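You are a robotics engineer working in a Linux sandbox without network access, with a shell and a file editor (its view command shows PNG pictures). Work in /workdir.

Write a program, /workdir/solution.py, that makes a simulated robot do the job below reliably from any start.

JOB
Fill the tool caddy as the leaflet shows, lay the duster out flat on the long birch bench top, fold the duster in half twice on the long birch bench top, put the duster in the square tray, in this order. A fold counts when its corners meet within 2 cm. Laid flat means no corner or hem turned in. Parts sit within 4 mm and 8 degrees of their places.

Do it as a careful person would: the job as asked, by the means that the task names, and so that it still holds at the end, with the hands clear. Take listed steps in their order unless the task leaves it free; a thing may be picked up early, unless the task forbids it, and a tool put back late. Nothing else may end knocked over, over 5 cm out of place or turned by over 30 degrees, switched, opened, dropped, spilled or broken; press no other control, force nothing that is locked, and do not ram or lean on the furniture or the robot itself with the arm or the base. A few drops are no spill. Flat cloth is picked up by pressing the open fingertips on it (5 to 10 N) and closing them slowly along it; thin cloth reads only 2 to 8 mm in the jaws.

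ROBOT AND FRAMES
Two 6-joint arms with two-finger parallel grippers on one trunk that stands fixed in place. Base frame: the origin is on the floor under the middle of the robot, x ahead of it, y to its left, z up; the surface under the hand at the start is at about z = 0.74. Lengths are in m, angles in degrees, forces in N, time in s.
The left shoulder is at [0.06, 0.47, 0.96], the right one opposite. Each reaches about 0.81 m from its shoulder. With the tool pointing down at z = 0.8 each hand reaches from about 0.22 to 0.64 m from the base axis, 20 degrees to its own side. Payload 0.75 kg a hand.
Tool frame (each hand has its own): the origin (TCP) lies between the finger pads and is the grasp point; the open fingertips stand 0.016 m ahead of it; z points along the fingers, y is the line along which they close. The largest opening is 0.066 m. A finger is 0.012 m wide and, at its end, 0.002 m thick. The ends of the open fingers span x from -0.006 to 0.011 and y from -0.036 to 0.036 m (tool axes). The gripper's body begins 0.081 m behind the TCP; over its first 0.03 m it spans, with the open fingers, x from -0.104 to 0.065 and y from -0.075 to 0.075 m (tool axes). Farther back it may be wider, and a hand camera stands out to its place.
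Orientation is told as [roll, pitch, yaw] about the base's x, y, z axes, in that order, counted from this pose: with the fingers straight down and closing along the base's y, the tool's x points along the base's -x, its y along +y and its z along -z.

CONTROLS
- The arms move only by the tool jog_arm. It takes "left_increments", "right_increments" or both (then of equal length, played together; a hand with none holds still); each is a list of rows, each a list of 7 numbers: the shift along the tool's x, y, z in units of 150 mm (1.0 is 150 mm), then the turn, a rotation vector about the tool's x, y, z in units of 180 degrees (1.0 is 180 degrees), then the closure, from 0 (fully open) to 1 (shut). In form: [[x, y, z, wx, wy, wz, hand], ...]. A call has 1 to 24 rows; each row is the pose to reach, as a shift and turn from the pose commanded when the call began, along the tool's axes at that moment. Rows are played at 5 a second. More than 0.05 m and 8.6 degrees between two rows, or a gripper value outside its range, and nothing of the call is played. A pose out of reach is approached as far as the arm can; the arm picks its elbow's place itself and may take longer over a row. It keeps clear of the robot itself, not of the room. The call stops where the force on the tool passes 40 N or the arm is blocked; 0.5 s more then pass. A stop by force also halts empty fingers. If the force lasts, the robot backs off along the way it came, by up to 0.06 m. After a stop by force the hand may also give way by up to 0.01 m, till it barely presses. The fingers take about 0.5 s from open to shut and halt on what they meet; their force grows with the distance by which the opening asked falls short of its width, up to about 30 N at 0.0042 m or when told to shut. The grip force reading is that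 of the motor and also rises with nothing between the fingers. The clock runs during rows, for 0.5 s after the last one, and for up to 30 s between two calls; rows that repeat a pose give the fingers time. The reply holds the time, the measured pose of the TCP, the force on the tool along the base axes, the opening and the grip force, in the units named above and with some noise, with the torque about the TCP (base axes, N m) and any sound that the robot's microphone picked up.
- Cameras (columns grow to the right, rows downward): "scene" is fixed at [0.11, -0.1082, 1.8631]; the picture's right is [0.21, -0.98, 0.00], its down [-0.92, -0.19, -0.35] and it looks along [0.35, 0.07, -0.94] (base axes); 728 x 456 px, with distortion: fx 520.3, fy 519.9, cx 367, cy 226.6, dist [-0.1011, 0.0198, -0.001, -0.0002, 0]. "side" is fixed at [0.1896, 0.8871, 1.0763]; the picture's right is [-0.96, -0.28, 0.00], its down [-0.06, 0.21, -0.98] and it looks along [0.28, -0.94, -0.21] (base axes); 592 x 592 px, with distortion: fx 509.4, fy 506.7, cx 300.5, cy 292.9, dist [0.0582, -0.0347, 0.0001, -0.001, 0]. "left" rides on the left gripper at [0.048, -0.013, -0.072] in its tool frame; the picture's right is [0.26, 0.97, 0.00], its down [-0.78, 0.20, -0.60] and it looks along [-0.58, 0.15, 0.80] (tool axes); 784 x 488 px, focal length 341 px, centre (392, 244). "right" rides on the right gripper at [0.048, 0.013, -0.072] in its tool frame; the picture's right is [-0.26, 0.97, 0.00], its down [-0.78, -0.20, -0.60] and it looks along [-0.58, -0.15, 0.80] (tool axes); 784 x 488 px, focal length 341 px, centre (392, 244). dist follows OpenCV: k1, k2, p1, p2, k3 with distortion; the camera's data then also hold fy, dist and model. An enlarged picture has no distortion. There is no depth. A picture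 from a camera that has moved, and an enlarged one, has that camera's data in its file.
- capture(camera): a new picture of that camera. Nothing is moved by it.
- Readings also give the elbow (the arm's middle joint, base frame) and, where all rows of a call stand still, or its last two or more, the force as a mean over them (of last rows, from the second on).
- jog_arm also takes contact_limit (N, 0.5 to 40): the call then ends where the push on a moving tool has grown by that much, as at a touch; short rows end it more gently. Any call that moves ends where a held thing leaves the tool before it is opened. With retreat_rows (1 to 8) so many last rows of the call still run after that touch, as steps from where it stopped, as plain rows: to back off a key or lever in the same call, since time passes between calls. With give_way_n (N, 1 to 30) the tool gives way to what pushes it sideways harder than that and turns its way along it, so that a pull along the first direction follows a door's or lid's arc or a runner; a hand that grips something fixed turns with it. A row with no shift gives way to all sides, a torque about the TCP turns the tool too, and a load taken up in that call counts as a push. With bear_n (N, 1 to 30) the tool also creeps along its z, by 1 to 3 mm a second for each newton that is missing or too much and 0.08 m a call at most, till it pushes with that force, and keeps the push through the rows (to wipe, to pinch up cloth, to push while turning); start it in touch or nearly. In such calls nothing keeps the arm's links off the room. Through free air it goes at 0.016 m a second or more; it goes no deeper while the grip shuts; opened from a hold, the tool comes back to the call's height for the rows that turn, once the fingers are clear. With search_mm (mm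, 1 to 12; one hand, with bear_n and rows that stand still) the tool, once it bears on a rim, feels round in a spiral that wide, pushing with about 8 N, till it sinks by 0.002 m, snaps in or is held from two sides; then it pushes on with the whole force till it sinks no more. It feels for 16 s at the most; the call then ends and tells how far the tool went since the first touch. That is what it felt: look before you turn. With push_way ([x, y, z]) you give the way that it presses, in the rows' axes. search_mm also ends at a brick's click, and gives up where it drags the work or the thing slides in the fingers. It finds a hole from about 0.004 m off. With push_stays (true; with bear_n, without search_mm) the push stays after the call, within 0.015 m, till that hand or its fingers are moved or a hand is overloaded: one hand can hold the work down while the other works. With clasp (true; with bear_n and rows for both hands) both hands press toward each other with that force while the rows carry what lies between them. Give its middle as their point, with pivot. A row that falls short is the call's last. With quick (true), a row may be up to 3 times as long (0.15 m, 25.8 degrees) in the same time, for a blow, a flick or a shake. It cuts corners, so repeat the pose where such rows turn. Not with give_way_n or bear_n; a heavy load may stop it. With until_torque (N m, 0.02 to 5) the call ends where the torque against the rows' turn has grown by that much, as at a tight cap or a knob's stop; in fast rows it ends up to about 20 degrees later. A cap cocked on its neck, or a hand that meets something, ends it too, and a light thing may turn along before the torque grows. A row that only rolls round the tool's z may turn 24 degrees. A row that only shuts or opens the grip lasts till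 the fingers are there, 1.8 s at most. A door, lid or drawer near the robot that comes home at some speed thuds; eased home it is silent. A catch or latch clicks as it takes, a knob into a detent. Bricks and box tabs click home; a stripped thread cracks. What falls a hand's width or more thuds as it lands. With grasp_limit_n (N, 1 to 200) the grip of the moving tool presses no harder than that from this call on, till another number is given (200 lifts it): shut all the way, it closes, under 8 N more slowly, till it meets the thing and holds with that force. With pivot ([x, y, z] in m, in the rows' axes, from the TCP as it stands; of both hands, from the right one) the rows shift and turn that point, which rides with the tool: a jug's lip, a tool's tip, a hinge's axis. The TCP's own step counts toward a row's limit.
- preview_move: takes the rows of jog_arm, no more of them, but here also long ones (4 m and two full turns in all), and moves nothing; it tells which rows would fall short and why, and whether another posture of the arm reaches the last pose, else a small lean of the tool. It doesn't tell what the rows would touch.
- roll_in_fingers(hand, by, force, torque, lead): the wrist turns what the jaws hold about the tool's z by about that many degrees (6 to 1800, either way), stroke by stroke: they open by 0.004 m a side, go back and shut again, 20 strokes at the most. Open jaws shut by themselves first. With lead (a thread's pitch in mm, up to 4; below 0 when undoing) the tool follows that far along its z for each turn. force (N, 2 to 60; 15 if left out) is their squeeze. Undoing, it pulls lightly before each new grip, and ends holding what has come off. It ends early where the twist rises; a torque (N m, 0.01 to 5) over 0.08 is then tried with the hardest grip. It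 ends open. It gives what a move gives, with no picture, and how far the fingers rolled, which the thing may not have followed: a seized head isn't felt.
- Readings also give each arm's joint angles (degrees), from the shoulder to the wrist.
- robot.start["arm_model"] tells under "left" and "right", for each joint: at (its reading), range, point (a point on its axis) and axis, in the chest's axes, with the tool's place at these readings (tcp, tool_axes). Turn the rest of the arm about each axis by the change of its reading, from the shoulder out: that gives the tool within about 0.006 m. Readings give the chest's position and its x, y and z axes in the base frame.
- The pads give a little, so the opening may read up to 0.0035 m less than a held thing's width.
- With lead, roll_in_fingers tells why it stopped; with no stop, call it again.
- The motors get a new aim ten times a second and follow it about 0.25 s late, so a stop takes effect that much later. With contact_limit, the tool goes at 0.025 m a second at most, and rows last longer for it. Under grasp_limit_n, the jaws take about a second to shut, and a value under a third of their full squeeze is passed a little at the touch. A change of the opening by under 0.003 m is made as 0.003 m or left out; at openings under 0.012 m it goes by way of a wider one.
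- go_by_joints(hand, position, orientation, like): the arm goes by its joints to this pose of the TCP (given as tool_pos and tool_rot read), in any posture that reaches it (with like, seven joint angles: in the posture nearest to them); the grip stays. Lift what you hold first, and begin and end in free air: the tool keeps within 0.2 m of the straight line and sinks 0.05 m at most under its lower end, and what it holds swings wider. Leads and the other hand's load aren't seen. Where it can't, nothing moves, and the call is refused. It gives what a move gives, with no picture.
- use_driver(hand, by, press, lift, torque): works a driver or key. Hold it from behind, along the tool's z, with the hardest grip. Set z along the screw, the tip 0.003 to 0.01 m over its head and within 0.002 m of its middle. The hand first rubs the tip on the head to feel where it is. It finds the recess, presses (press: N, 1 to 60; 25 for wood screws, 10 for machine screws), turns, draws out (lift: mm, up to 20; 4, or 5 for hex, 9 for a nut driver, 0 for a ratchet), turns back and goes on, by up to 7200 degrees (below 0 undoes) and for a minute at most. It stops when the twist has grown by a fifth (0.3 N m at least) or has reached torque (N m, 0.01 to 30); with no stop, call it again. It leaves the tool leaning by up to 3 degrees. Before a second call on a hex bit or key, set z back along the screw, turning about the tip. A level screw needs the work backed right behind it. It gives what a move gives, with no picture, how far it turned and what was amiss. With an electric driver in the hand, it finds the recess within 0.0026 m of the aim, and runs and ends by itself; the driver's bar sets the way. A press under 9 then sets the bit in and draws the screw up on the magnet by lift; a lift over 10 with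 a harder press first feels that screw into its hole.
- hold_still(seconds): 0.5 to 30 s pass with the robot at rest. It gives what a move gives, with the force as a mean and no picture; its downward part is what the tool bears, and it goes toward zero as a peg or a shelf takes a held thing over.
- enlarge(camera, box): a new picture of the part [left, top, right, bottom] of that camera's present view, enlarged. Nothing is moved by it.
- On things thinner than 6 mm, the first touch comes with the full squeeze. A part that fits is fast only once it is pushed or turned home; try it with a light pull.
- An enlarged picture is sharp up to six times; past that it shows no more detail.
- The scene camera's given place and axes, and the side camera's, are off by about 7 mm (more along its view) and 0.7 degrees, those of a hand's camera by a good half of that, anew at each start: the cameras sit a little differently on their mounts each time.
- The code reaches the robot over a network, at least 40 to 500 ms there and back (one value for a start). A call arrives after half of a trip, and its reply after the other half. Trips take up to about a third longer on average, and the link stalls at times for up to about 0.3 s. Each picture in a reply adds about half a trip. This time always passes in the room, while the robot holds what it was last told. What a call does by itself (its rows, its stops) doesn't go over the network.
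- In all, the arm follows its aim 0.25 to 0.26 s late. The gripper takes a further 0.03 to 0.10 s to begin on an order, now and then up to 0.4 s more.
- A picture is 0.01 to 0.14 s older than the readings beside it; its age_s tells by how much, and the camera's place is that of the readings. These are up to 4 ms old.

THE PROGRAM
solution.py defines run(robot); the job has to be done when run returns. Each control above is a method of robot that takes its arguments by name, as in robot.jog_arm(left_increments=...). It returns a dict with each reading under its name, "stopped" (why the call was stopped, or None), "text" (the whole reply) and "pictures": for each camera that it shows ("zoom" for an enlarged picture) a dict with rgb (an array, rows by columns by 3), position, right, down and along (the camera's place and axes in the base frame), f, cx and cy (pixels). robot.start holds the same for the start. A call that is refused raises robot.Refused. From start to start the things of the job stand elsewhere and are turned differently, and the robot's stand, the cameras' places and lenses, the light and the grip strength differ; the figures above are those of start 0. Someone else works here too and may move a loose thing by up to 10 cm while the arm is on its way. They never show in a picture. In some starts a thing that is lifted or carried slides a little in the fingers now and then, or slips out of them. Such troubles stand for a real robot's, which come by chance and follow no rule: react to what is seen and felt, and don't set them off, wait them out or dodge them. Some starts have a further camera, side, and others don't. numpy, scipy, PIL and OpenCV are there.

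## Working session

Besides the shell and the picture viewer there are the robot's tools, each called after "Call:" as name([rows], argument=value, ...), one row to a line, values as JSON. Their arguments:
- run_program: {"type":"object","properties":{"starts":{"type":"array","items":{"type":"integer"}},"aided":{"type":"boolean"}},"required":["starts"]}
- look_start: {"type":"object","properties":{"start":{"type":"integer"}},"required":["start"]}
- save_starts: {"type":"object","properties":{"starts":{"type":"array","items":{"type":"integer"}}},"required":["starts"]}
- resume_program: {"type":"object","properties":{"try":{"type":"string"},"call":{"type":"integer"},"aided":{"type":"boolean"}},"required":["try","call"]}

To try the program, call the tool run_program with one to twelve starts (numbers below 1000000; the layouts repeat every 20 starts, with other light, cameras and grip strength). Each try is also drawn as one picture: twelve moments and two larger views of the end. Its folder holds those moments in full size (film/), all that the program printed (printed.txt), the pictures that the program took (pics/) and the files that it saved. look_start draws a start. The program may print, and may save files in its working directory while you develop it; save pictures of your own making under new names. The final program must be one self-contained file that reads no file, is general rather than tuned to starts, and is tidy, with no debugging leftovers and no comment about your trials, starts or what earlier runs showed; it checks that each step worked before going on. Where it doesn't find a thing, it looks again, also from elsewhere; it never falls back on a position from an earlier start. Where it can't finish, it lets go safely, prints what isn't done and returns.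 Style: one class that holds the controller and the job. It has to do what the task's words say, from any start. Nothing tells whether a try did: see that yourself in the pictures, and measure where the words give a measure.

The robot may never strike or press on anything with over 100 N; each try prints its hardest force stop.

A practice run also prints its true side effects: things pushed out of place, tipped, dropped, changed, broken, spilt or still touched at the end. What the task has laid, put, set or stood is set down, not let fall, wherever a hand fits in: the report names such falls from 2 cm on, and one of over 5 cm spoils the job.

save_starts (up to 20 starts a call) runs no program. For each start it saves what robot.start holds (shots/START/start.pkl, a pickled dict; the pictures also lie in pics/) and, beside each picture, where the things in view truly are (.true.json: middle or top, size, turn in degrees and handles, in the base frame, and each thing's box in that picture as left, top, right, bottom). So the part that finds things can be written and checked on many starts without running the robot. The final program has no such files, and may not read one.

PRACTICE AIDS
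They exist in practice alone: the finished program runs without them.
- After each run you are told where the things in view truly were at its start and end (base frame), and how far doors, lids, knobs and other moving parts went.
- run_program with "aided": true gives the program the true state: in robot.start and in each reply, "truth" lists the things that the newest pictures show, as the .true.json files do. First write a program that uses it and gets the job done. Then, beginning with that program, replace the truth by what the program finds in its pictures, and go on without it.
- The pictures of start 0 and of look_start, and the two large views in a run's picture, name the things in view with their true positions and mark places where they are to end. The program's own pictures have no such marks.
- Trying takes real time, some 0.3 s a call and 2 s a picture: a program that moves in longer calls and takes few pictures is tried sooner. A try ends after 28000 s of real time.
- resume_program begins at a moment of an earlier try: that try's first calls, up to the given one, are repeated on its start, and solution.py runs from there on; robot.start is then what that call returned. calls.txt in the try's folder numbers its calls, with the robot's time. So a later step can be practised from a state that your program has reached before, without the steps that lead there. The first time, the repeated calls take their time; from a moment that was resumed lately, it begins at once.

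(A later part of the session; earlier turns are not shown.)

```bash
cd /workdir && cat parts/60_flatten.py parts/70_fold.py parts/80_work.py
```

```text
    # ---- Laying the duster flat ----

    def crookedness(self, cloth, left, right):
        """How far the nearer part of the outline strays from the line between two tips."""
        across = np.cross(UP, unit(right.point - left.point))
        offsets = np.roll((cloth.outline - left.point) @ across, -left.index)
        arcs = np.split(offsets, [(right.index - left.index) % len(offsets)])
        return min(np.abs(arc).max() for arc in arcs)

    def recall_tips(self, cloth):
        """A tip that was just held is as likely a corner as before; the one that trailed last is one."""
        for tip in cloth.tips:
            away = min((length(tip.point - grip.point) for grip in self.released), default=1.0)
            tip.fresh = away > 0.06
        for grip in self.released:
            near = [tip for tip in cloth.tips if length(tip.point - grip.point) < 0.06]
            if near:
                tip = min(near, key=lambda tip: tip.angle)
                tip.trust = max(grip.trust * (1.0 if tip.angle < 105 else 0.5), tip.trust * (cloth.share > 0.8))
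        if self.released and cloth.tips:
            first, last = self.released[0].point, self.released[-1].point
            along = unit(last - first)
            tail = max(cloth.tips, key=lambda tip: length(tip.point - first - along * (along @ (tip.point - first))))
            tail.trust = max(tail.trust, 0.75 * np.exp(-(max(0.0, tail.angle - 100) / 20) ** 2))

    def edge_grips(self, cloth):
        """Pairs of tips with a straight piece of hem between them, each with its merit."""
        for left, right in permutations(cloth.tips, 2):
            span = length(left.point - right.point)
            if 0.17 < span < 0.32 and (left.fresh or right.fresh):
                crooked = self.crookedness(cloth, left, right)
                merit = (0.4 + 1.1 * left.trust + 0.9 * right.trust + 8 * min(0.0, span - 0.27)
                         + 0.7 * (span > (0.255 if left.fresh and right.fresh else 0.284))
                         - min(max(0.0, crooked - 0.012) / 0.03, 1.0))
                yield Record(merit=merit, grips=[self.hem_grip(cloth, tip.point, other.point, tip.trust)
                                                 for tip, other in ((left, right), (right, left))])

    def kite_grips(self, cloth):
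        """The head of a duster that was drawn out by a corner, and a point on its broader flank."""
        for head in cloth.tips:
            rays = cloth.outline - head.point
            tail = rays[length(rays).argmax()]
            if length(tail) > 0.335 and head.angle < 100 and len(self.released) == 1:
                flanks = np.flatnonzero(np.abs(length(rays) - 0.27) < 0.005)
                widths = rays[flanks] @ np.cross(UP, unit(tail))
                flank = self.describe_tip(cloth, flanks[np.abs(widths).argmax()])
                head.trust, flank.trust = max(head.trust, min(0.9, (length(tail) - 0.33) / 0.07)), 0.0
                yield Record(merit=0.3 + 1.3 * head.trust + 12 * min(widths.max(), -widths.min(), 0.035),
                             grips=[self.tip_grip(head), self.tip_grip(flank)])

    def near_grips(self, cloth):
        trusts = [max((tip.trust for tip in cloth.tips if length(tip.point - corner) < 0.03), default=0.0)
                  for corner in cloth.corners]
        return [self.hem_grip(cloth, cloth.corners[own], cloth.corners[1 - own], trusts[own]) for own in (0, 1)]

    def within_reach(self, grips):
        """How far ahead the farther of two grips may lie for the hands to take them; None if nowhere."""
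        for ahead in np.arange(0.26, 0.15, -0.02):
            bounds = self.spot(-0.05, DUSTER), self.spot(ahead, 0.01)
            if self.plan_pair(*(grip._replace(point=np.clip(grip.point, *bounds)) for grip in grips)):
                return ahead
        return None

    def fetch(self, plans, goal):
        """Bring the far hem within reach by the near one."""
        span = self.take_near_hem(plans)
        if span and self.draw_near(span, goal):
            self.lead_pair([(max(0.01, 0.22 - goal), 0.015)], span)
        self.let_go()
        self.released = [Record(point=corner, trust=0.0) for corner in self.see_cloth().corners[:2]]

    def open_further(self, cloth, daring):
        """Choose the most promising way to lay the duster out anew, and do it."""
        self.recall_tips(cloth)
        ways = [Record(merit=tip.trust + 2 * length(tip.point - cloth.middle) - max(tip.angle, 70) / 200
                       + 0.4 * tip.fresh - 2 * max(0.0, cloth.share - 0.55), grips=[self.tip_grip(tip)], along=heading(tip.inward))
                for tip in cloth.tips]
        if cloth.share > 0.3:
            ways += [*self.kite_grips(cloth), *self.edge_grips(cloth)]
        near = cloth.share > 0.5 and self.plan_pair(*self.near_grips(cloth))
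        if near:
            ways.append(Record(merit=2.5 * cloth.share - 1.2, grips=self.near_grips(cloth)))
        for way in ways:
            way.merit += daring * self.chance.normal()
            way.tried = False
        while ways:
            way = ways.pop(np.argmax([way.merit for way in ways]))
            if len(way.grips) == 1:
                if plan := self.plan_pinch("right", way.grips[0], way.along, either_way=True):
                    self.say('DRAG', round(way.merit, 1), round(plan.trust, 1))
                    return self.drag_out(plan)
            elif way.tried:
                if goal := self.within_reach(way.grips):
                    self.say('FETCH', round(way.merit, 1), round(goal, 2))
                    return self.fetch(near, goal - 0.01)
            elif plans := self.plan_pair(*way.grips):
                self.say('SPREAD', round(way.merit, 1), *[round(plan.trust, 1) for plan in plans])
                return self.spread(*plans)
            elif plan := self.plan_in_turn(*way.grips):
                self.say('TURN', round(way.merit, 1), *[round(grip.trust, 1) for grip in way.grips])
                return self.spread_in_turn(plan, way.grips[1])
            elif near:
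                ways.append(Record(merit=way.merit - (0.3 if cloth.share > 0.8 else 1.2), grips=way.grips, tried=True))

    def stroke_out(self, cloth):
        """Smooth the next corner or hem that may be turned in; tells whether there was one."""
        strokes = []
        for own, other in ((1, 2), (0, 3), (2, 1), (3, 0), (1, 0), (0, 1), (2, 3), (3, 2)):
            side = cloth.corners[own] - cloth.corners[other]
            if length(side) < 0.286:
                outward, inward = unit(side), unit(cloth.middle - cloth.corners[own])
                pin = cloth.corners[own] - 0.045 * outward + 0.018 * unit(inward - outward * (outward @ inward))
                strokes.append(((own, other), pin, outward))
        for own, (corner, gap) in enumerate(zip(cloth.corners, cloth.gaps)):
            if gap > 0.009:
                outward = turn(cloth.yaw * UP) @ unit(CORNERS[own])
                strokes.append(((own, own), corner - min(2 * gap + 0.015, 0.06) * outward, outward))
        for name, pin, outward in strokes:
            if name not in self.smoothed:
                self.smoothed.append(name)
                if self.smooth(pin, outward):
                    self.say('SMOOTH', *name)
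                    return True
        return False

    def is_flat(self, cloth, leeway=0.0):
        return (cloth.share > 0.93 - 3 * leeway and cloth.sides.min() > 0.28 - leeway
                and cloth.gaps.max() < 0.014 + leeway)

    def flatten(self):
        """Lay the duster out and smooth it until it is flat; gives it as it is seen then."""
        best, stale = 0.0, 0
        for lays in range(MOST_LAYS):
            self.find_tray()
            cloth = self.see_cloth()
            self.mark(f'it{self.n}')
            short = self.origin[0] - cloth.corners[:2, 0].min()
            if cloth.share > 0.55 and short > 0.012:
                self.say('SLIDE', round(short * 1000))
                self.slide(cloth, np.array([short + 0.012, 0, 0]))
                cloth = self.see_cloth()
            while (cloth.share > 0.75 and cloth.sides.min() > 0.22 and cloth.sides.max() < 0.31
                   and self.stroke_out(cloth)):
                cloth = self.see_cloth()
            if self.is_flat(cloth, 0.001 * max(0, lays - 8)):
                return cloth
            best, stale = max(best, cloth.share), (stale + 1) * (cloth.share < best + 0.02)
            self.open_further(cloth, min(0.05 + 0.05 * stale, 0.4))
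        raise RuntimeError("the duster did not come out flat")

    # ---- Folding the duster and putting it away ----

    def edge_grip(self, cloth, corner, toward, inset, lip, width, dip, still=0.5):
        """A grip of the edge from a corner toward a point, with the outer fingertip `lip` beyond it."""
        along = unit(at_height(toward - corner, 0))
        inward = unit(np.cross(UP, along) * (np.cross(UP, along) @ (cloth.middle - corner)))
        point = cloth.outline[length(cloth.outline - corner - inset * along + 0.006 * inward).argmin()]
        width += 0.003 * min(self.misses, 2)
        return Grip(point + (width / 2 - lip) * inward, width, 0, 0.0, -dip * DEGREE * inward, still * inward)

    def room(self, cloth):
        """How far the duster stays from the board on its left and from the tray on its right."""
        return [((np.abs(carry(np.linalg.inv(pose), cloth.outline)[:, :2]) - size[:2] / 2).max(1)).min()
                for pose, size in ((self.board, BOARD), (self.tray, TRAY))]

    def arrange(self, cloth, need):
        """Slide the duster square and clear of the board, with the room it needs before the tray."""
        for _ in range(3):
            left, right = self.room(cloth)
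            shift = (left - max(0.004, min((left + right) / 2, left + right - need - 0.005))) * np.array([0, 1, 0])
            shift[0] = max(0.0, self.origin[0] - cloth.corners[:2, 0].min())
            self.say('room', round(left * 1000), round(right * 1000), shift * 1000, round(cloth.yaw / DEGREE))
            if min(left, right - need) > 0 and shift[0] < 0.025 and abs(cloth.yaw) < 8 * DEGREE or length(shift) < 0.005:
                break
            self.slide(cloth, shift + 0.005 * unit(shift), -cloth.yaw)
            cloth = self.see_cloth()
        return cloth

    def fold_away(self, cloth, inset=0.036):
        """Take the near hem, draw the far half within reach, and lay the hem on the far one."""
        cloth = self.arrange(cloth, 0.003)
        grips = [self.edge_grip(cloth, *cloth.ends[pair], inset, 0.007, 0.028, 2) for pair in ([0, 1], [1, 0])]
        plans = next(filter(None, (self.plan_pair(*(grip._replace(leeway=leeway) for grip, leeway in zip(grips, pair)))
                                   for pair in ((0, 0), (15, 0), (0, 15), (15, 15), (30, 30)))), None)
        goal = self.within_reach([self.hem_grip(cloth, *cloth.corners[pair]) for pair in ([3, 2], [2, 3])])
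        sides = length(cloth.ends[:2] - cloth.ends[:1:-1])
        self.say('hem sides', sides * 1000, ((cloth.ends - self.origin)[:, :2] * [1000, -1000]).round().astype(int).tolist()); self.meet('flat')
        span = plans and self.take_near_hem(plans, again=False)
        laid = span and self.lead_cloth({plan.hand: [plan.point + (-0.008, 0, 0.012)] for plan in plans})
        if laid:
            far_right, far_left = self.see_cloth().ends[2:]
            onward = np.cross(UP, unit(far_right - far_left))
            hems = sides - [(end - self.fingertip(hand)) @ onward for hand, end in zip(HANDS, (far_left, far_right))]
            self.say('hems', hems * 1000)
            laid = cloth = self.draw_near(span, min(goal or 0.16, 0.19), np.diff(hems - sides)[0])
        if laid:
            far_right, far_left = cloth.ends[2:]
            along = unit(far_right - far_left)
            onward = np.cross(UP, along)
            for plan in plans:
                plan.yaw += heading(onward) - 2 * plan.swerve
            laid = self.lead_cloth({hand: [(far_left + far_right) / 2 + SIDE[hand] * span / 2 * along
                                           - (hem + short) * onward + height * UP
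                                           for short, height in ((0.14, 0.11), (0.095, 0.1), (0.04, 0.062),
                                                                 (0.002, 0.02), (-0.004, 0.009))]
                                    for hand, hem in zip(HANDS, hems)}, 0.015)
            self.tails('fold1')
        self.let_go()
        if laid:
            cloth = self.see_cloth(); self.meet('raw1'); self.detail(cloth, 'raw1')
            for own, other in ((3, 2), (2, 3)):
                inward = unit(cloth.corners[other] - cloth.corners[own])
                back = unit(cloth.corners[3 - own] - cloth.corners[own])
                self.smooth(cloth.corners[own] + 0.056 * back + inset * inward, -back); self.meet('s')
                self.smooth(cloth.corners[own] + 0.038 * back + 0.038 * inward, -unit(back + inward)); self.meet('s')

    def fold_across(self, cloth, inset=0.065):
        """Take the middle of the strip's right end and lay it on the left end."""
        cloth = self.arrange(cloth, 0.018)
        far_right, far_left = cloth.corners[2:]
        onward = unit(far_left - far_right)
        inward = np.cross(UP, onward)
        grip = self.edge_grip(cloth, far_right, cloth.corners[1], inset, 0.004, 0.04, 3.5)
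        plan = self.plan_pinch("right", grip, heading(onward) + np.pi / 2, either_way=True)
        laid = (plan and self.pinch(plan, again=False)
                and self.lead_cloth({"right": [plan.point - 0.008 * onward + 0.012 * UP]}))
        if laid:
            self.meet('pinched')
            cloth = self.see_cloth()
            hem = length(far_left - far_right) - (cloth.corners[3] - self.fingertip("right")) @ onward
            self.say('hem', round(hem * 1000))
            end = cloth.corners[3] + inset * inward - (hem - 0.004) * onward
            self.lead_cloth({"right": [end - short * onward + height * UP for short, height in (
                (0.19, 0.04), (0.15, 0.085), (0.11, 0.095))]}, 0.015)
            for short, height, tilt in ((0.07, 0.08, 20), (0.025, 0.05, 30), (0.0, 0.014, 30)):
                plan.tilt = tilt * DEGREE * np.cross(UP, onward)
                laid = self.lead_cloth({"right": [end - short * onward + height * UP]}, 0.015)
        self.let_go()
        if laid:
            cloth = self.see_cloth(); self.meet('raw2'); self.detail(cloth, 'raw2')
            self.smooth(cloth.corners[[0, 3]].mean(0) - 0.06 * onward, onward); self.meet('s')
            self.smooth(cloth.corners[3] - 0.04 * onward + 0.04 * inward, unit(onward - inward))

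    def put_away(self, cloth):
        """Take the packet by its closed corner, where the folds tie all layers, and draw it into the tray."""
        outward = unit(cloth.corners[1] - cloth.corners[3])
        grip = Grip(cloth.corners[1] - (0.022 + 0.002 * min(self.misses, 2)) * outward, 0.06, 0)
        plan = self.plan_pinch("right", grip, heading(outward), either_way=True)
        if plan and self.pinch(plan, again=False):
            self.meet('held')
            self.lead_cloth({"right": [self.fingertip("right") + 0.015 * outward + 0.05 * UP]}, 0.02)
            yaw, floor = plan.yaw - heading(outward), shifted(self.tray, UP * (BENCH - self.tray[2, 3]))
            for facing, path in (((0, -1, 0), [(0, 0.15, 0.06), (0.03, 0.04, 0.06)]),
                                 ((-1, -1, 0), [(-0.02, -0.02, 0.05), (-0.064, -0.064, 0.02)])):
                plan.yaw += wrapped(yaw + heading(floor[:3, :3] @ facing) - plan.yaw)
                self.lead_cloth({"right": carry(floor, path)}, 0.022)
        self.let_go()

    def overhang(self, cloth):
        """The shift, in the tray's axes, that would bring the duster clear of its walls."""
        points = carry(np.linalg.inv(self.tray), cloth.outline)
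        return at_height(np.maximum(0, -0.104 - points.min(0)) - np.maximum(0, points.max(0) - 0.104), 0)

    # ---- The job ----

    def is_strip(self, cloth, leeway):
        ends, sides = cloth.sides[1::2], cloth.sides[::2]
        return (abs(cloth.share - 0.485) < 0.03 + 3 * leeway and np.abs(ends - 0.149).max() < 0.009 + leeway
                and np.abs(sides - 0.295).max() < 0.012 + leeway and cloth.gaps.max() < 0.02 + leeway)

    def is_packet(self, cloth, leeway):
        return (abs(cloth.share - 0.25) < 0.035 + 2 * leeway and cloth.gaps.max() < 0.025 + leeway
                and np.abs(cloth.sides - 0.15).max() < 0.014 + leeway)

    def is_stowed(self, cloth, leeway):
        return self.is_packet(cloth, leeway + 0.004) and length(self.overhang(cloth)) < 0.008

    def do_duster(self):
        """Take the duster from stage to stage; where one is spoiled, begin again by laying it flat."""
        steps = ((self.fold_away, self.is_flat, self.is_strip), (self.fold_across, self.is_strip, self.is_packet),
                 (self.put_away, self.is_packet, self.is_stowed))
        for rounds in range(MOST_ROUNDS):
            del self.undone[:]
            self.undone += STEPS[1:]
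            leeway = 0.001 * rounds
            cloth = self.flatten(); self.mark(f'flat{rounds}')
            for (step, ready, done), tag in zip(steps, ('f1', 'f2', 'end')):
                self.undone.pop(0)
                for _ in range(3):
                    self.find_tray()
                    step(cloth)
                    cloth = self.see_cloth(self.tray[:3, 3] if step == self.put_away else None)
                    self.say('GATE', tag, done(cloth, leeway), ready(cloth, leeway)); self.meet(tag); self.detail(cloth, tag); self.mark(f'{tag}_{rounds}')
                    if done(cloth, leeway) or not ready(cloth, leeway):
                        break
                if not done(cloth, leeway):
                    break
            else:
                return
        raise RuntimeError("the folds did not come out true")

    def work(self):
        try:
            self.prepare()
            self.fill_caddy(); self.mark('caddy')
            self.do_duster()
            self.fill_caddy()
            self.undone = []
        except (RuntimeError, self.robot.Refused) as trouble:
            print(f"Stopped: {trouble}. Not done: {', '.join(self.undone)}."); self.say('TROUBLE', repr(trouble))
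            self.let_go()
        else:
            print("The caddy is filled, and the duster lies folded twice in the tray.")
        self.park(*HANDS)


def run(robot):
    Job(robot).work()
```

```bash
cd /workdir && cat parts/40_caddy.py parts/30_parts.py
```

```text
    # ---- Filling the caddy ----

    def floor(self, points):
        """The height of the caddy, the board or the bench under points."""
        return np.select([(np.abs(carry(np.linalg.inv(pose), points)[..., :2]) < size[:2] / 2).all(-1)
                          for pose, size in ((self.caddy, CADDY), (self.board, BOARD + 0.01))],
                         [CADDY_TOP, BOARD_TOP], BENCH)

    def gripper(self, width):
        """Points on the outside of the gripper, in the tool's frame."""
        fingers = [(x, side * (width / 2 + out), FINGERTIP - back)
                   for back in np.linspace(0, 0.07, 9) for side in (-1, 1)
                   for x in np.linspace(-0.004 - 0.35 * back, 0.007 + 0.3 * back, 3)
                   for out in (0, 0.001 + 0.36 * back)]
        gap = product([0], np.linspace(-width / 2, width / 2, 7), [FINGERTIP])
        rail = product((-0.024, 0.034), np.linspace(-0.08, 0.08, 9), (-0.068, -0.1))
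        camera = product((0.04, 0.07), (-0.027, 0, 0.027), (-0.066, -0.098))
        motor = product((-0.12, -0.09, -0.06), (-0.025, 0, 0.025), (-0.09, -0.14))
        wrist = [0.055 * spoke - back * UP for spoke in circle(8) for back in (0.15, 0.24)]
        return np.array([*fingers, *gap, *rail, *camera, *motor, *wrist])

    def clearance(self, points, name=None):
        """How far sets of points stay from all that stands on the bench but the named part."""
        caddy, board, tray = (carry(np.linalg.inv(pose), points) for pose in (self.caddy, self.board, self.tray))
        heights = points[..., 2]
        gaps = [np.maximum((np.abs(caddy[..., :2]) - CADDY[:2] / 2).max(-1), heights - CADDY_TOP + 0.003),
                np.maximum((np.abs(board[..., :2]) - BOARD[:2] / 2).max(-1), heights - BOARD_TOP + 0.003),
                np.maximum(np.abs(np.abs(tray[..., :2]).max(-1) - 0.111) - 0.005, heights - BENCH - TRAY[2]),
                heights - BENCH + 0.012, 0.165 - caddy[..., 0],
                np.maximum(points[..., 0] - STAND[0], heights - STAND[1])]
        for other, pose in self.parts.items():
            for height, radius, material in PARTS[other] * (other != name):
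                middle = carry(pose, height * UP)
                gaps.append(np.maximum(
                    length(points[..., :2] - middle[:2]) - radius * (1.3 if material == "cream" else 1),
                    points[..., 2] - middle[2] - radius * length(pose[2, :2])))
        return np.min(gaps, axis=(0, -1))

    def best_stance(self, hand, name, poses, width):
        """Of some tool poses, the one that is most easily reached from above, and its cost."""
        easy = [(min(self.slack(hand, pose, shifted(pose, 0.07 * UP)), 0.25), pose) for pose in poses]
        easy = [(slack, pose) for slack, pose in easy if slack > 0.0]
        if not easy:
            return np.inf, None
        points = self.gripper(width)
        room = self.clearance(np.array([carry(pose, points) for _, pose in easy]), name)
        costs = [np.inf if gap < 0.001 else 4 * max(0.0, 1 - gap / 0.014) ** 2 + 2 * (1 - slack / 0.25) ** 2
                 + 0.1 * self.inverse(hand, pose)[5] ** 2 for gap, (slack, pose) in zip(room, easy)]
        return min(costs), easy[np.argmin(costs)][1]

    def plan_transfer(self, name, goals, leans):
        """The best hand and grip for taking a part from where it is to one of some poses."""
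        part, radius = self.parts[name], self.shapes[name].radius
        spins = [spin(angle * DEGREE) for angle in range(0, 360, 90 if name == "dropper" else 15)]
        lying = part[2, 2] < 0.7
        plans = []
        for hand, lean, drop in product(HANDS, np.array(leans) * DEGREE, (0.014, 0.004) if lying else [0]):
            grip = frame((GRIP_HEIGHT - drop) * UP, pointing(0, lean))
            if lying:
                spare = radius - 0.005 - FINGERTIP * abs(np.sin(lean))
                grip = shifted(grip, [np.sign(lean) * min(0, spare), 0, 0])
            starts = [part @ turned @ grip for turned in ([spin(0), spin(np.pi)] if lying else spins)]
            cost, start = self.best_stance(hand, name, starts, 2 * radius + 0.016)
            if cost < np.inf:
                ends = [goal @ turned @ grip for goal in goals for turned in spins]
                more, end = self.best_stance(hand, name, ends, 2 * radius + 0.012)
                if end is not None:
                    plans.append(Record(cost=cost + more + 5 * (abs(lean) - 0.17) ** 2 - 100 * drop,
                                        hand=hand, name=name, width=2 * radius, start=start,
                                        goal=end @ np.linalg.inv(start) @ part))
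        return min((plan for plan in plans if plan.cost < np.inf), key=lambda plan: plan.cost, default=None)

    def free_spots(self, name):
        """Places on the board where a part can be stood clear of the others."""
        spots = carry(self.board, ground((-0.125, -0.1), (0.02, 0.101), 0, 0.04).reshape(-1, 3))
        room = self.clearance((spots + 0.016 * UP)[:, None], name)
        return [frame(spot) for spot in spots[room > 0.0175]]

    def holds(self, plan):
        return abs(self.opening(plan.hand) + 0.001 - plan.width) < 0.004

    def pick(self, plan):
        """Look at the part from just above, and take it if it is still as planned."""
        hand, name, part = plan.hand, plan.name, self.parts[plan.name]
        self.closure[hand] = 1 - (plan.width + 0.016) / FULL_OPENING
        over = shifted(plan.start, UP * (0.035 + (self.shapes[name].height - GRIP_HEIGHT) * part[2, 2]))
        if self.travel({hand: self.eased(hand, over)}, 0.9):
            return False
        seen = self.refine_resting(self.look(hand), name, part, 0.004, 14)
        self.say('hover', name, round(seen.score, 2), difference(part, seen.pose) * 1000)
        if part[2, 2] < 0.7 and seen.score < 0.45:
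            seen.pose = part  # The duster may hide a lying part from the hand's camera.
        elif seen.score < 0.28 or length(seen.pose[:3, 3] - part[:3, 3]) > 0.012:
            return False
        start = seen.pose @ np.linalg.inv(part) @ plan.start
        self.move({hand: [shifted(start, UP * (self.pose(hand)[2, 3] - start[2, 3] - 0.01)),
                          shifted(start, 0.02 * UP)]}, stride=0.012)
        if self.lower(hand, np.zeros(3), start[:3, 3], 0.0012, 0.004) > 0.008:
            return False
        plan.held = np.linalg.inv(self.pose(hand)) @ seen.pose
        plan.held[1, 3] -= carry(plan.held, GRIP_HEIGHT * UP)[1]
        self.set_opening([hand], 0, 3, grasp_limit_n=22)
        return self.holds(plan)

    def see_held(self, plan):
        """Measure how the part sits in the fingers; gives the picture, or None if it is not seen there."""
        view, tool = self.look(plan.hand), self.pose(plan.hand)
        doubt = np.array([0.002, 0.0008, 0.002, 0.015, 0.05, 0.015])
        seen = self.refine(view, plan.name, tool @ plan.held, tool, doubt, 24)
        held = np.linalg.inv(tool) @ seen.pose
        self.say('held', plan.name, round(seen.score, 2), difference(plan.held, held) * 1000)
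        if seen.score < 0.2:
            return None
        plan.held = held
        return view

    def tool_for(self, plan, height):
        """The tool pose that holds the part upright, so high over its goal."""
        return shifted(plan.goal, height * UP) @ np.linalg.inv(plan.held)

    def insert(self, plan):
        """Bring the held part over its hole, aim by the hand's camera, and lower it to the bottom."""
        hand, name = plan.hand, plan.name
        self.move({hand: self.route(hand, self.tool_for(plan, HOLE_DEPTH + 0.025), 0.9)}, stride=0.025)
        for _ in range(6):
            self.move({hand: self.tool_for(plan, HOLE_DEPTH + 0.012)}, stride=0.008)
            view = self.holds(plan) and self.see_held(plan)
            if not view:
                return False
            rings = self.fit_rings(view, doubt=(0.002, 0.004))
            seat = self.seat(name)[:3, 3]
            if rings:
                seat = carry(view.pose @ np.linalg.inv(self.caddy @ rings.pose), seat)
            self.say('rings', rings and rings.rings, (seat - self.seat(name)[:3, 3]) * 1000)
            plan.goal = frame(seat, plan.goal[:3, :3])
            miss = difference(plan.goal, self.pose(hand) @ plan.held)
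            self.check('over', plan)
            if length(miss[:2]) > 0.006 or length(miss[3:]) > 2.5 * DEGREE:
                continue
            left = self.lower(hand, plan.held[:3, 3], seat, 0.0006, HOLE_DEPTH)
            self.check(f'lowered {left * 1000:.1f}', plan)
            if left < 0.008:
                return True
            self.move({hand: shifted(self.pose(hand), UP * (HOLE_DEPTH + 0.008 - left))}, stride=0.008)
        return False

    def release(self, plan):
        self.set_opening([plan.hand], plan.width + 0.012, 3)
        self.move({plan.hand: self.eased(plan.hand, shifted(self.pose(plan.hand), 0.065 * UP))}, stride=0.015)

    def stand(self, plan):
        """Stand the held part upright at the plan's goal."""
        hand = plan.hand
        self.move({hand: self.route(hand, self.tool_for(plan, 0.025), 0.9)}, stride=0.025)
        if self.holds(plan):
            self.check('stand', plan)
            self.lower(hand, plan.held[:3, 3], plan.goal[:3, 3] - 0.003 * UP, 0.003)
            self.check('stood', plan)

    def fit_part(self, name):
        """One attempt to put a part in its hole, or else to stand it where it can be taken better."""
        plan = None
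        if self.parts[name][2, 2] > 0.7:
            plan = self.plan_transfer(name, [self.seat(name)], range(0, 33, 4))
        direct = plan is not None
        plan = plan or self.plan_transfer(name, self.free_spots(name), [-65, -55, -45, 0, 20, 45, 55, 65])
        self.say('plan', name, direct, plan and (plan.hand, round(plan.cost, 1)))
        if plan is None:
            return
        if self.pick(plan):
            if not direct:
                self.stand(plan)
            elif not self.insert(plan) and self.holds(plan):
                plan.goal = self.parts[name]
                self.stand(plan)
            self.parts[name] = plan.goal
        self.release(plan)

    def fill_caddy(self):
        attempts = dict.fromkeys(PARTS, 0)
        while True:
            self.survey()
            name = next((name for name in PARTS if not self.seated(name)), None)
            if name is None:
                return
            attempts[name] += 1
            if attempts[name] > 8:
                raise RuntimeError(f"the {name} " + ("did not go in" if name in self.parts else "was not found"))
            if name in self.parts:
                self.fit_part(name)

    # ---- Seeing the parts ----

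    def match(self, view, name, poses, blur):
        """For each pose, how well the part's silhouette and colour changes lie on edges of a picture."""
        if blur not in view.blurred:
            view.blurred[blur] = cv2.GaussianBlur(view.shades, (0, 0), 0.7 * blur)
        shape = self.shapes[name]
        eyes = np.einsum("ki,kij->kj", view.pose[:3, 3] - poses[:, :3, 3], poses[:, :3, :3])
        front = eyes @ shape.normals.T > (shape.middles * shape.normals).sum(1)
        which, border = np.nonzero(front[:, shape.own] & np.where(front[:, shape.beyond], shape.differ,
                                                                 shape.convex))
        points = shape.ends[border] @ poses[which, :3, :3].transpose(0, 2, 1) + poses[which, None, :3, 3]
        sunk = points[:, 0, 2] < self.floor(poses[:, :3, 3])[which] - 0.004
        ends = project(view, points)
        along = ends[:, 1] - ends[:, 0]
        inward = unit(along[:, ::-1] * [1, -1])
        inner, outer, deep, beyond = (
            sample(image, ends.mean(1) + way * inward) for image, way in (
                (view.blurred[blur], blur), (view.blurred[blur], -blur),
                (view.shades, blur + 2), (view.shades, -blur - 2)))
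        contrast = np.nan_to_num(length((inner - outer) * [1, 1, 0.6]))
        materials = shape.materials[border]
        fits = (0.15 + 0.85 * likeness(deep, materials)) * (1 - 0.6 * likeness(beyond, materials))
        aslant = np.minimum(length(unit(eyes)[:, :2]) / 0.45, 1) ** 2
        weights = length(along) * np.where(shape.differ[border], aslant[which] + 0.01, 1) * ~sunk
        return (np.bincount(which, weights * fits * contrast / (contrast + 0.15), len(poses))
                / (np.bincount(which, weights, len(poses)) + 1e-6))

    def refine(self, view, name, pose, pivot, doubt, rounds):
        """Improve a part's pose by a random search within six doubts, told in the frame `pivot`."""
        scale = view.focal[0] / length(view.pose[:3, 3] - pose[:3, 3])
        inside = np.linalg.inv(pivot) @ pose
        best, spread = np.zeros(6), np.eye(6)
        for left in range(rounds - 1, -1, -1):
            blur = int(np.clip(scale * max(doubt[:3]) * (left / rounds) ** 2, 1, 10))
            trials = self.chance.multivariate_normal(best, spread, 64)
            poses = pivot @ np.array([nudge(trial * doubt) for trial in trials]) @ inside
            scores = self.match(view, name, poses, blur) - 0.002 * length(trials) ** 2
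            steps = trials[np.argsort(-scores)[:10]] - best
            best, spread = best + steps.mean(0), 0.3 * spread + 0.07 * steps.T @ steps
        pose = pivot @ nudge(best * doubt) @ inside
        return Record(pose=pose, score=self.match(view, name, pose[None], 2)[0])

    def refine_resting(self, view, name, pose, shift, rounds=9):
        """Improve the pose of a part that can only slide and turn on what it rests on."""
        angle = 0.09 if name == "dropper" or pose[2, 2] < 0.7 else 0.0
        return self.refine(view, name, pose, frame(carry(pose, 0.03 * UP)),
                           np.array([shift, shift, 0.0003, 0, 0, angle]), rounds)

    def locate(self, view, name, low, high, lying):
        """The best place for a standing or a lying part between two corners of a picture."""
        shape, dropper = self.shapes[name], name == "dropper"
        mark, material = (0.04, "teal") if name == "punch" else (0.06, name.split()[0])
        spots = ground(low, high, 0, 0.003).reshape(-1, 3)
        spots[:, 2] = self.floor(spots) + (shape.radius if lying else mark)
        fits = likeness(sample(view.shades, project(view, spots)), MATERIALS["white" if dropper else material])
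        spots = spots[np.argsort(-fits)[:np.clip((fits > 0.4).sum(), 5, 2500)]]
        poses = np.array([frame(spot - mark * axes[:, 2], axes) for axes in [
            turn(yaw * DEGREE * UP) @ turn([0, -np.pi / 2 * lying, 0])
            for yaw in (range(0, 360, 15) if lying else range(0, 90, 15) if dropper else [0])]
            for spot in spots])
        blur = int(np.clip(0.0025 * view.focal[0] / length(view.pose[:3, 3] - spots[0]), 2, 10))
        scores = np.concatenate([self.match(view, name, poses[first:first + 1000], blur)
                                 for first in range(0, len(poses), 1000)])
        found = []
        for _ in range(3):
            pose = poses[scores.argmax()]
            found.append(self.refine_resting(view, name, pose, 0.002))
            scores[length(poses[:, :3, 3] - pose[:3, 3]) < 0.015] = 0
        return max(found, key=lambda seen: seen.score)

    def seat(self, name):
        return frame(self.hole(name) - HOLE_DEPTH * UP, self.caddy[:3, :3])

    def seated(self, name):
        return name in self.parts and length(self.parts[name][:3, 3] - self.seat(name)[:3, 3]) < 0.006

    def find_part(self, view, name, low, high):
        """The part's pose: where it was last seen if it is still there, else wherever it shows best."""
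        found = []
        if name in self.parts:
            pose = self.seat(name) if self.seated(name) else self.parts[name]
            found.append(self.refine_resting(view, name, pose, 0.002))
            found[0].score += 0.12
        if not found or found[0].score < 0.5:
            found += [self.locate(view, name, low, high, lying) for lying in (False, True)]
        best = max(found, key=lambda seen: seen.score)
        return best.pose if best.score > 0.27 else None

    def survey(self):
        """Find the parts and the duster in the scene camera's picture, looking farther for lost ones."""
        self.park(*HANDS)
        self.follow_caddy()
        lost = list(PARTS)
        for reach in ((0.19, 0.25), (0.25, 0.45), (0.3, 0.8)):
            low, high = self.board[:2, 3] - reach, self.board[:2, 3] + reach
            view = self.look_down(low, high)
            for name in list(lost):
                pose = self.find_part(view, name, low, high)
                if pose is not None:
                    self.parts[name] = pose
                    lost.remove(name)
            if not lost:
                break
        self.parts = {name: pose for name, pose in self.parts.items() if name not in lost}
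```

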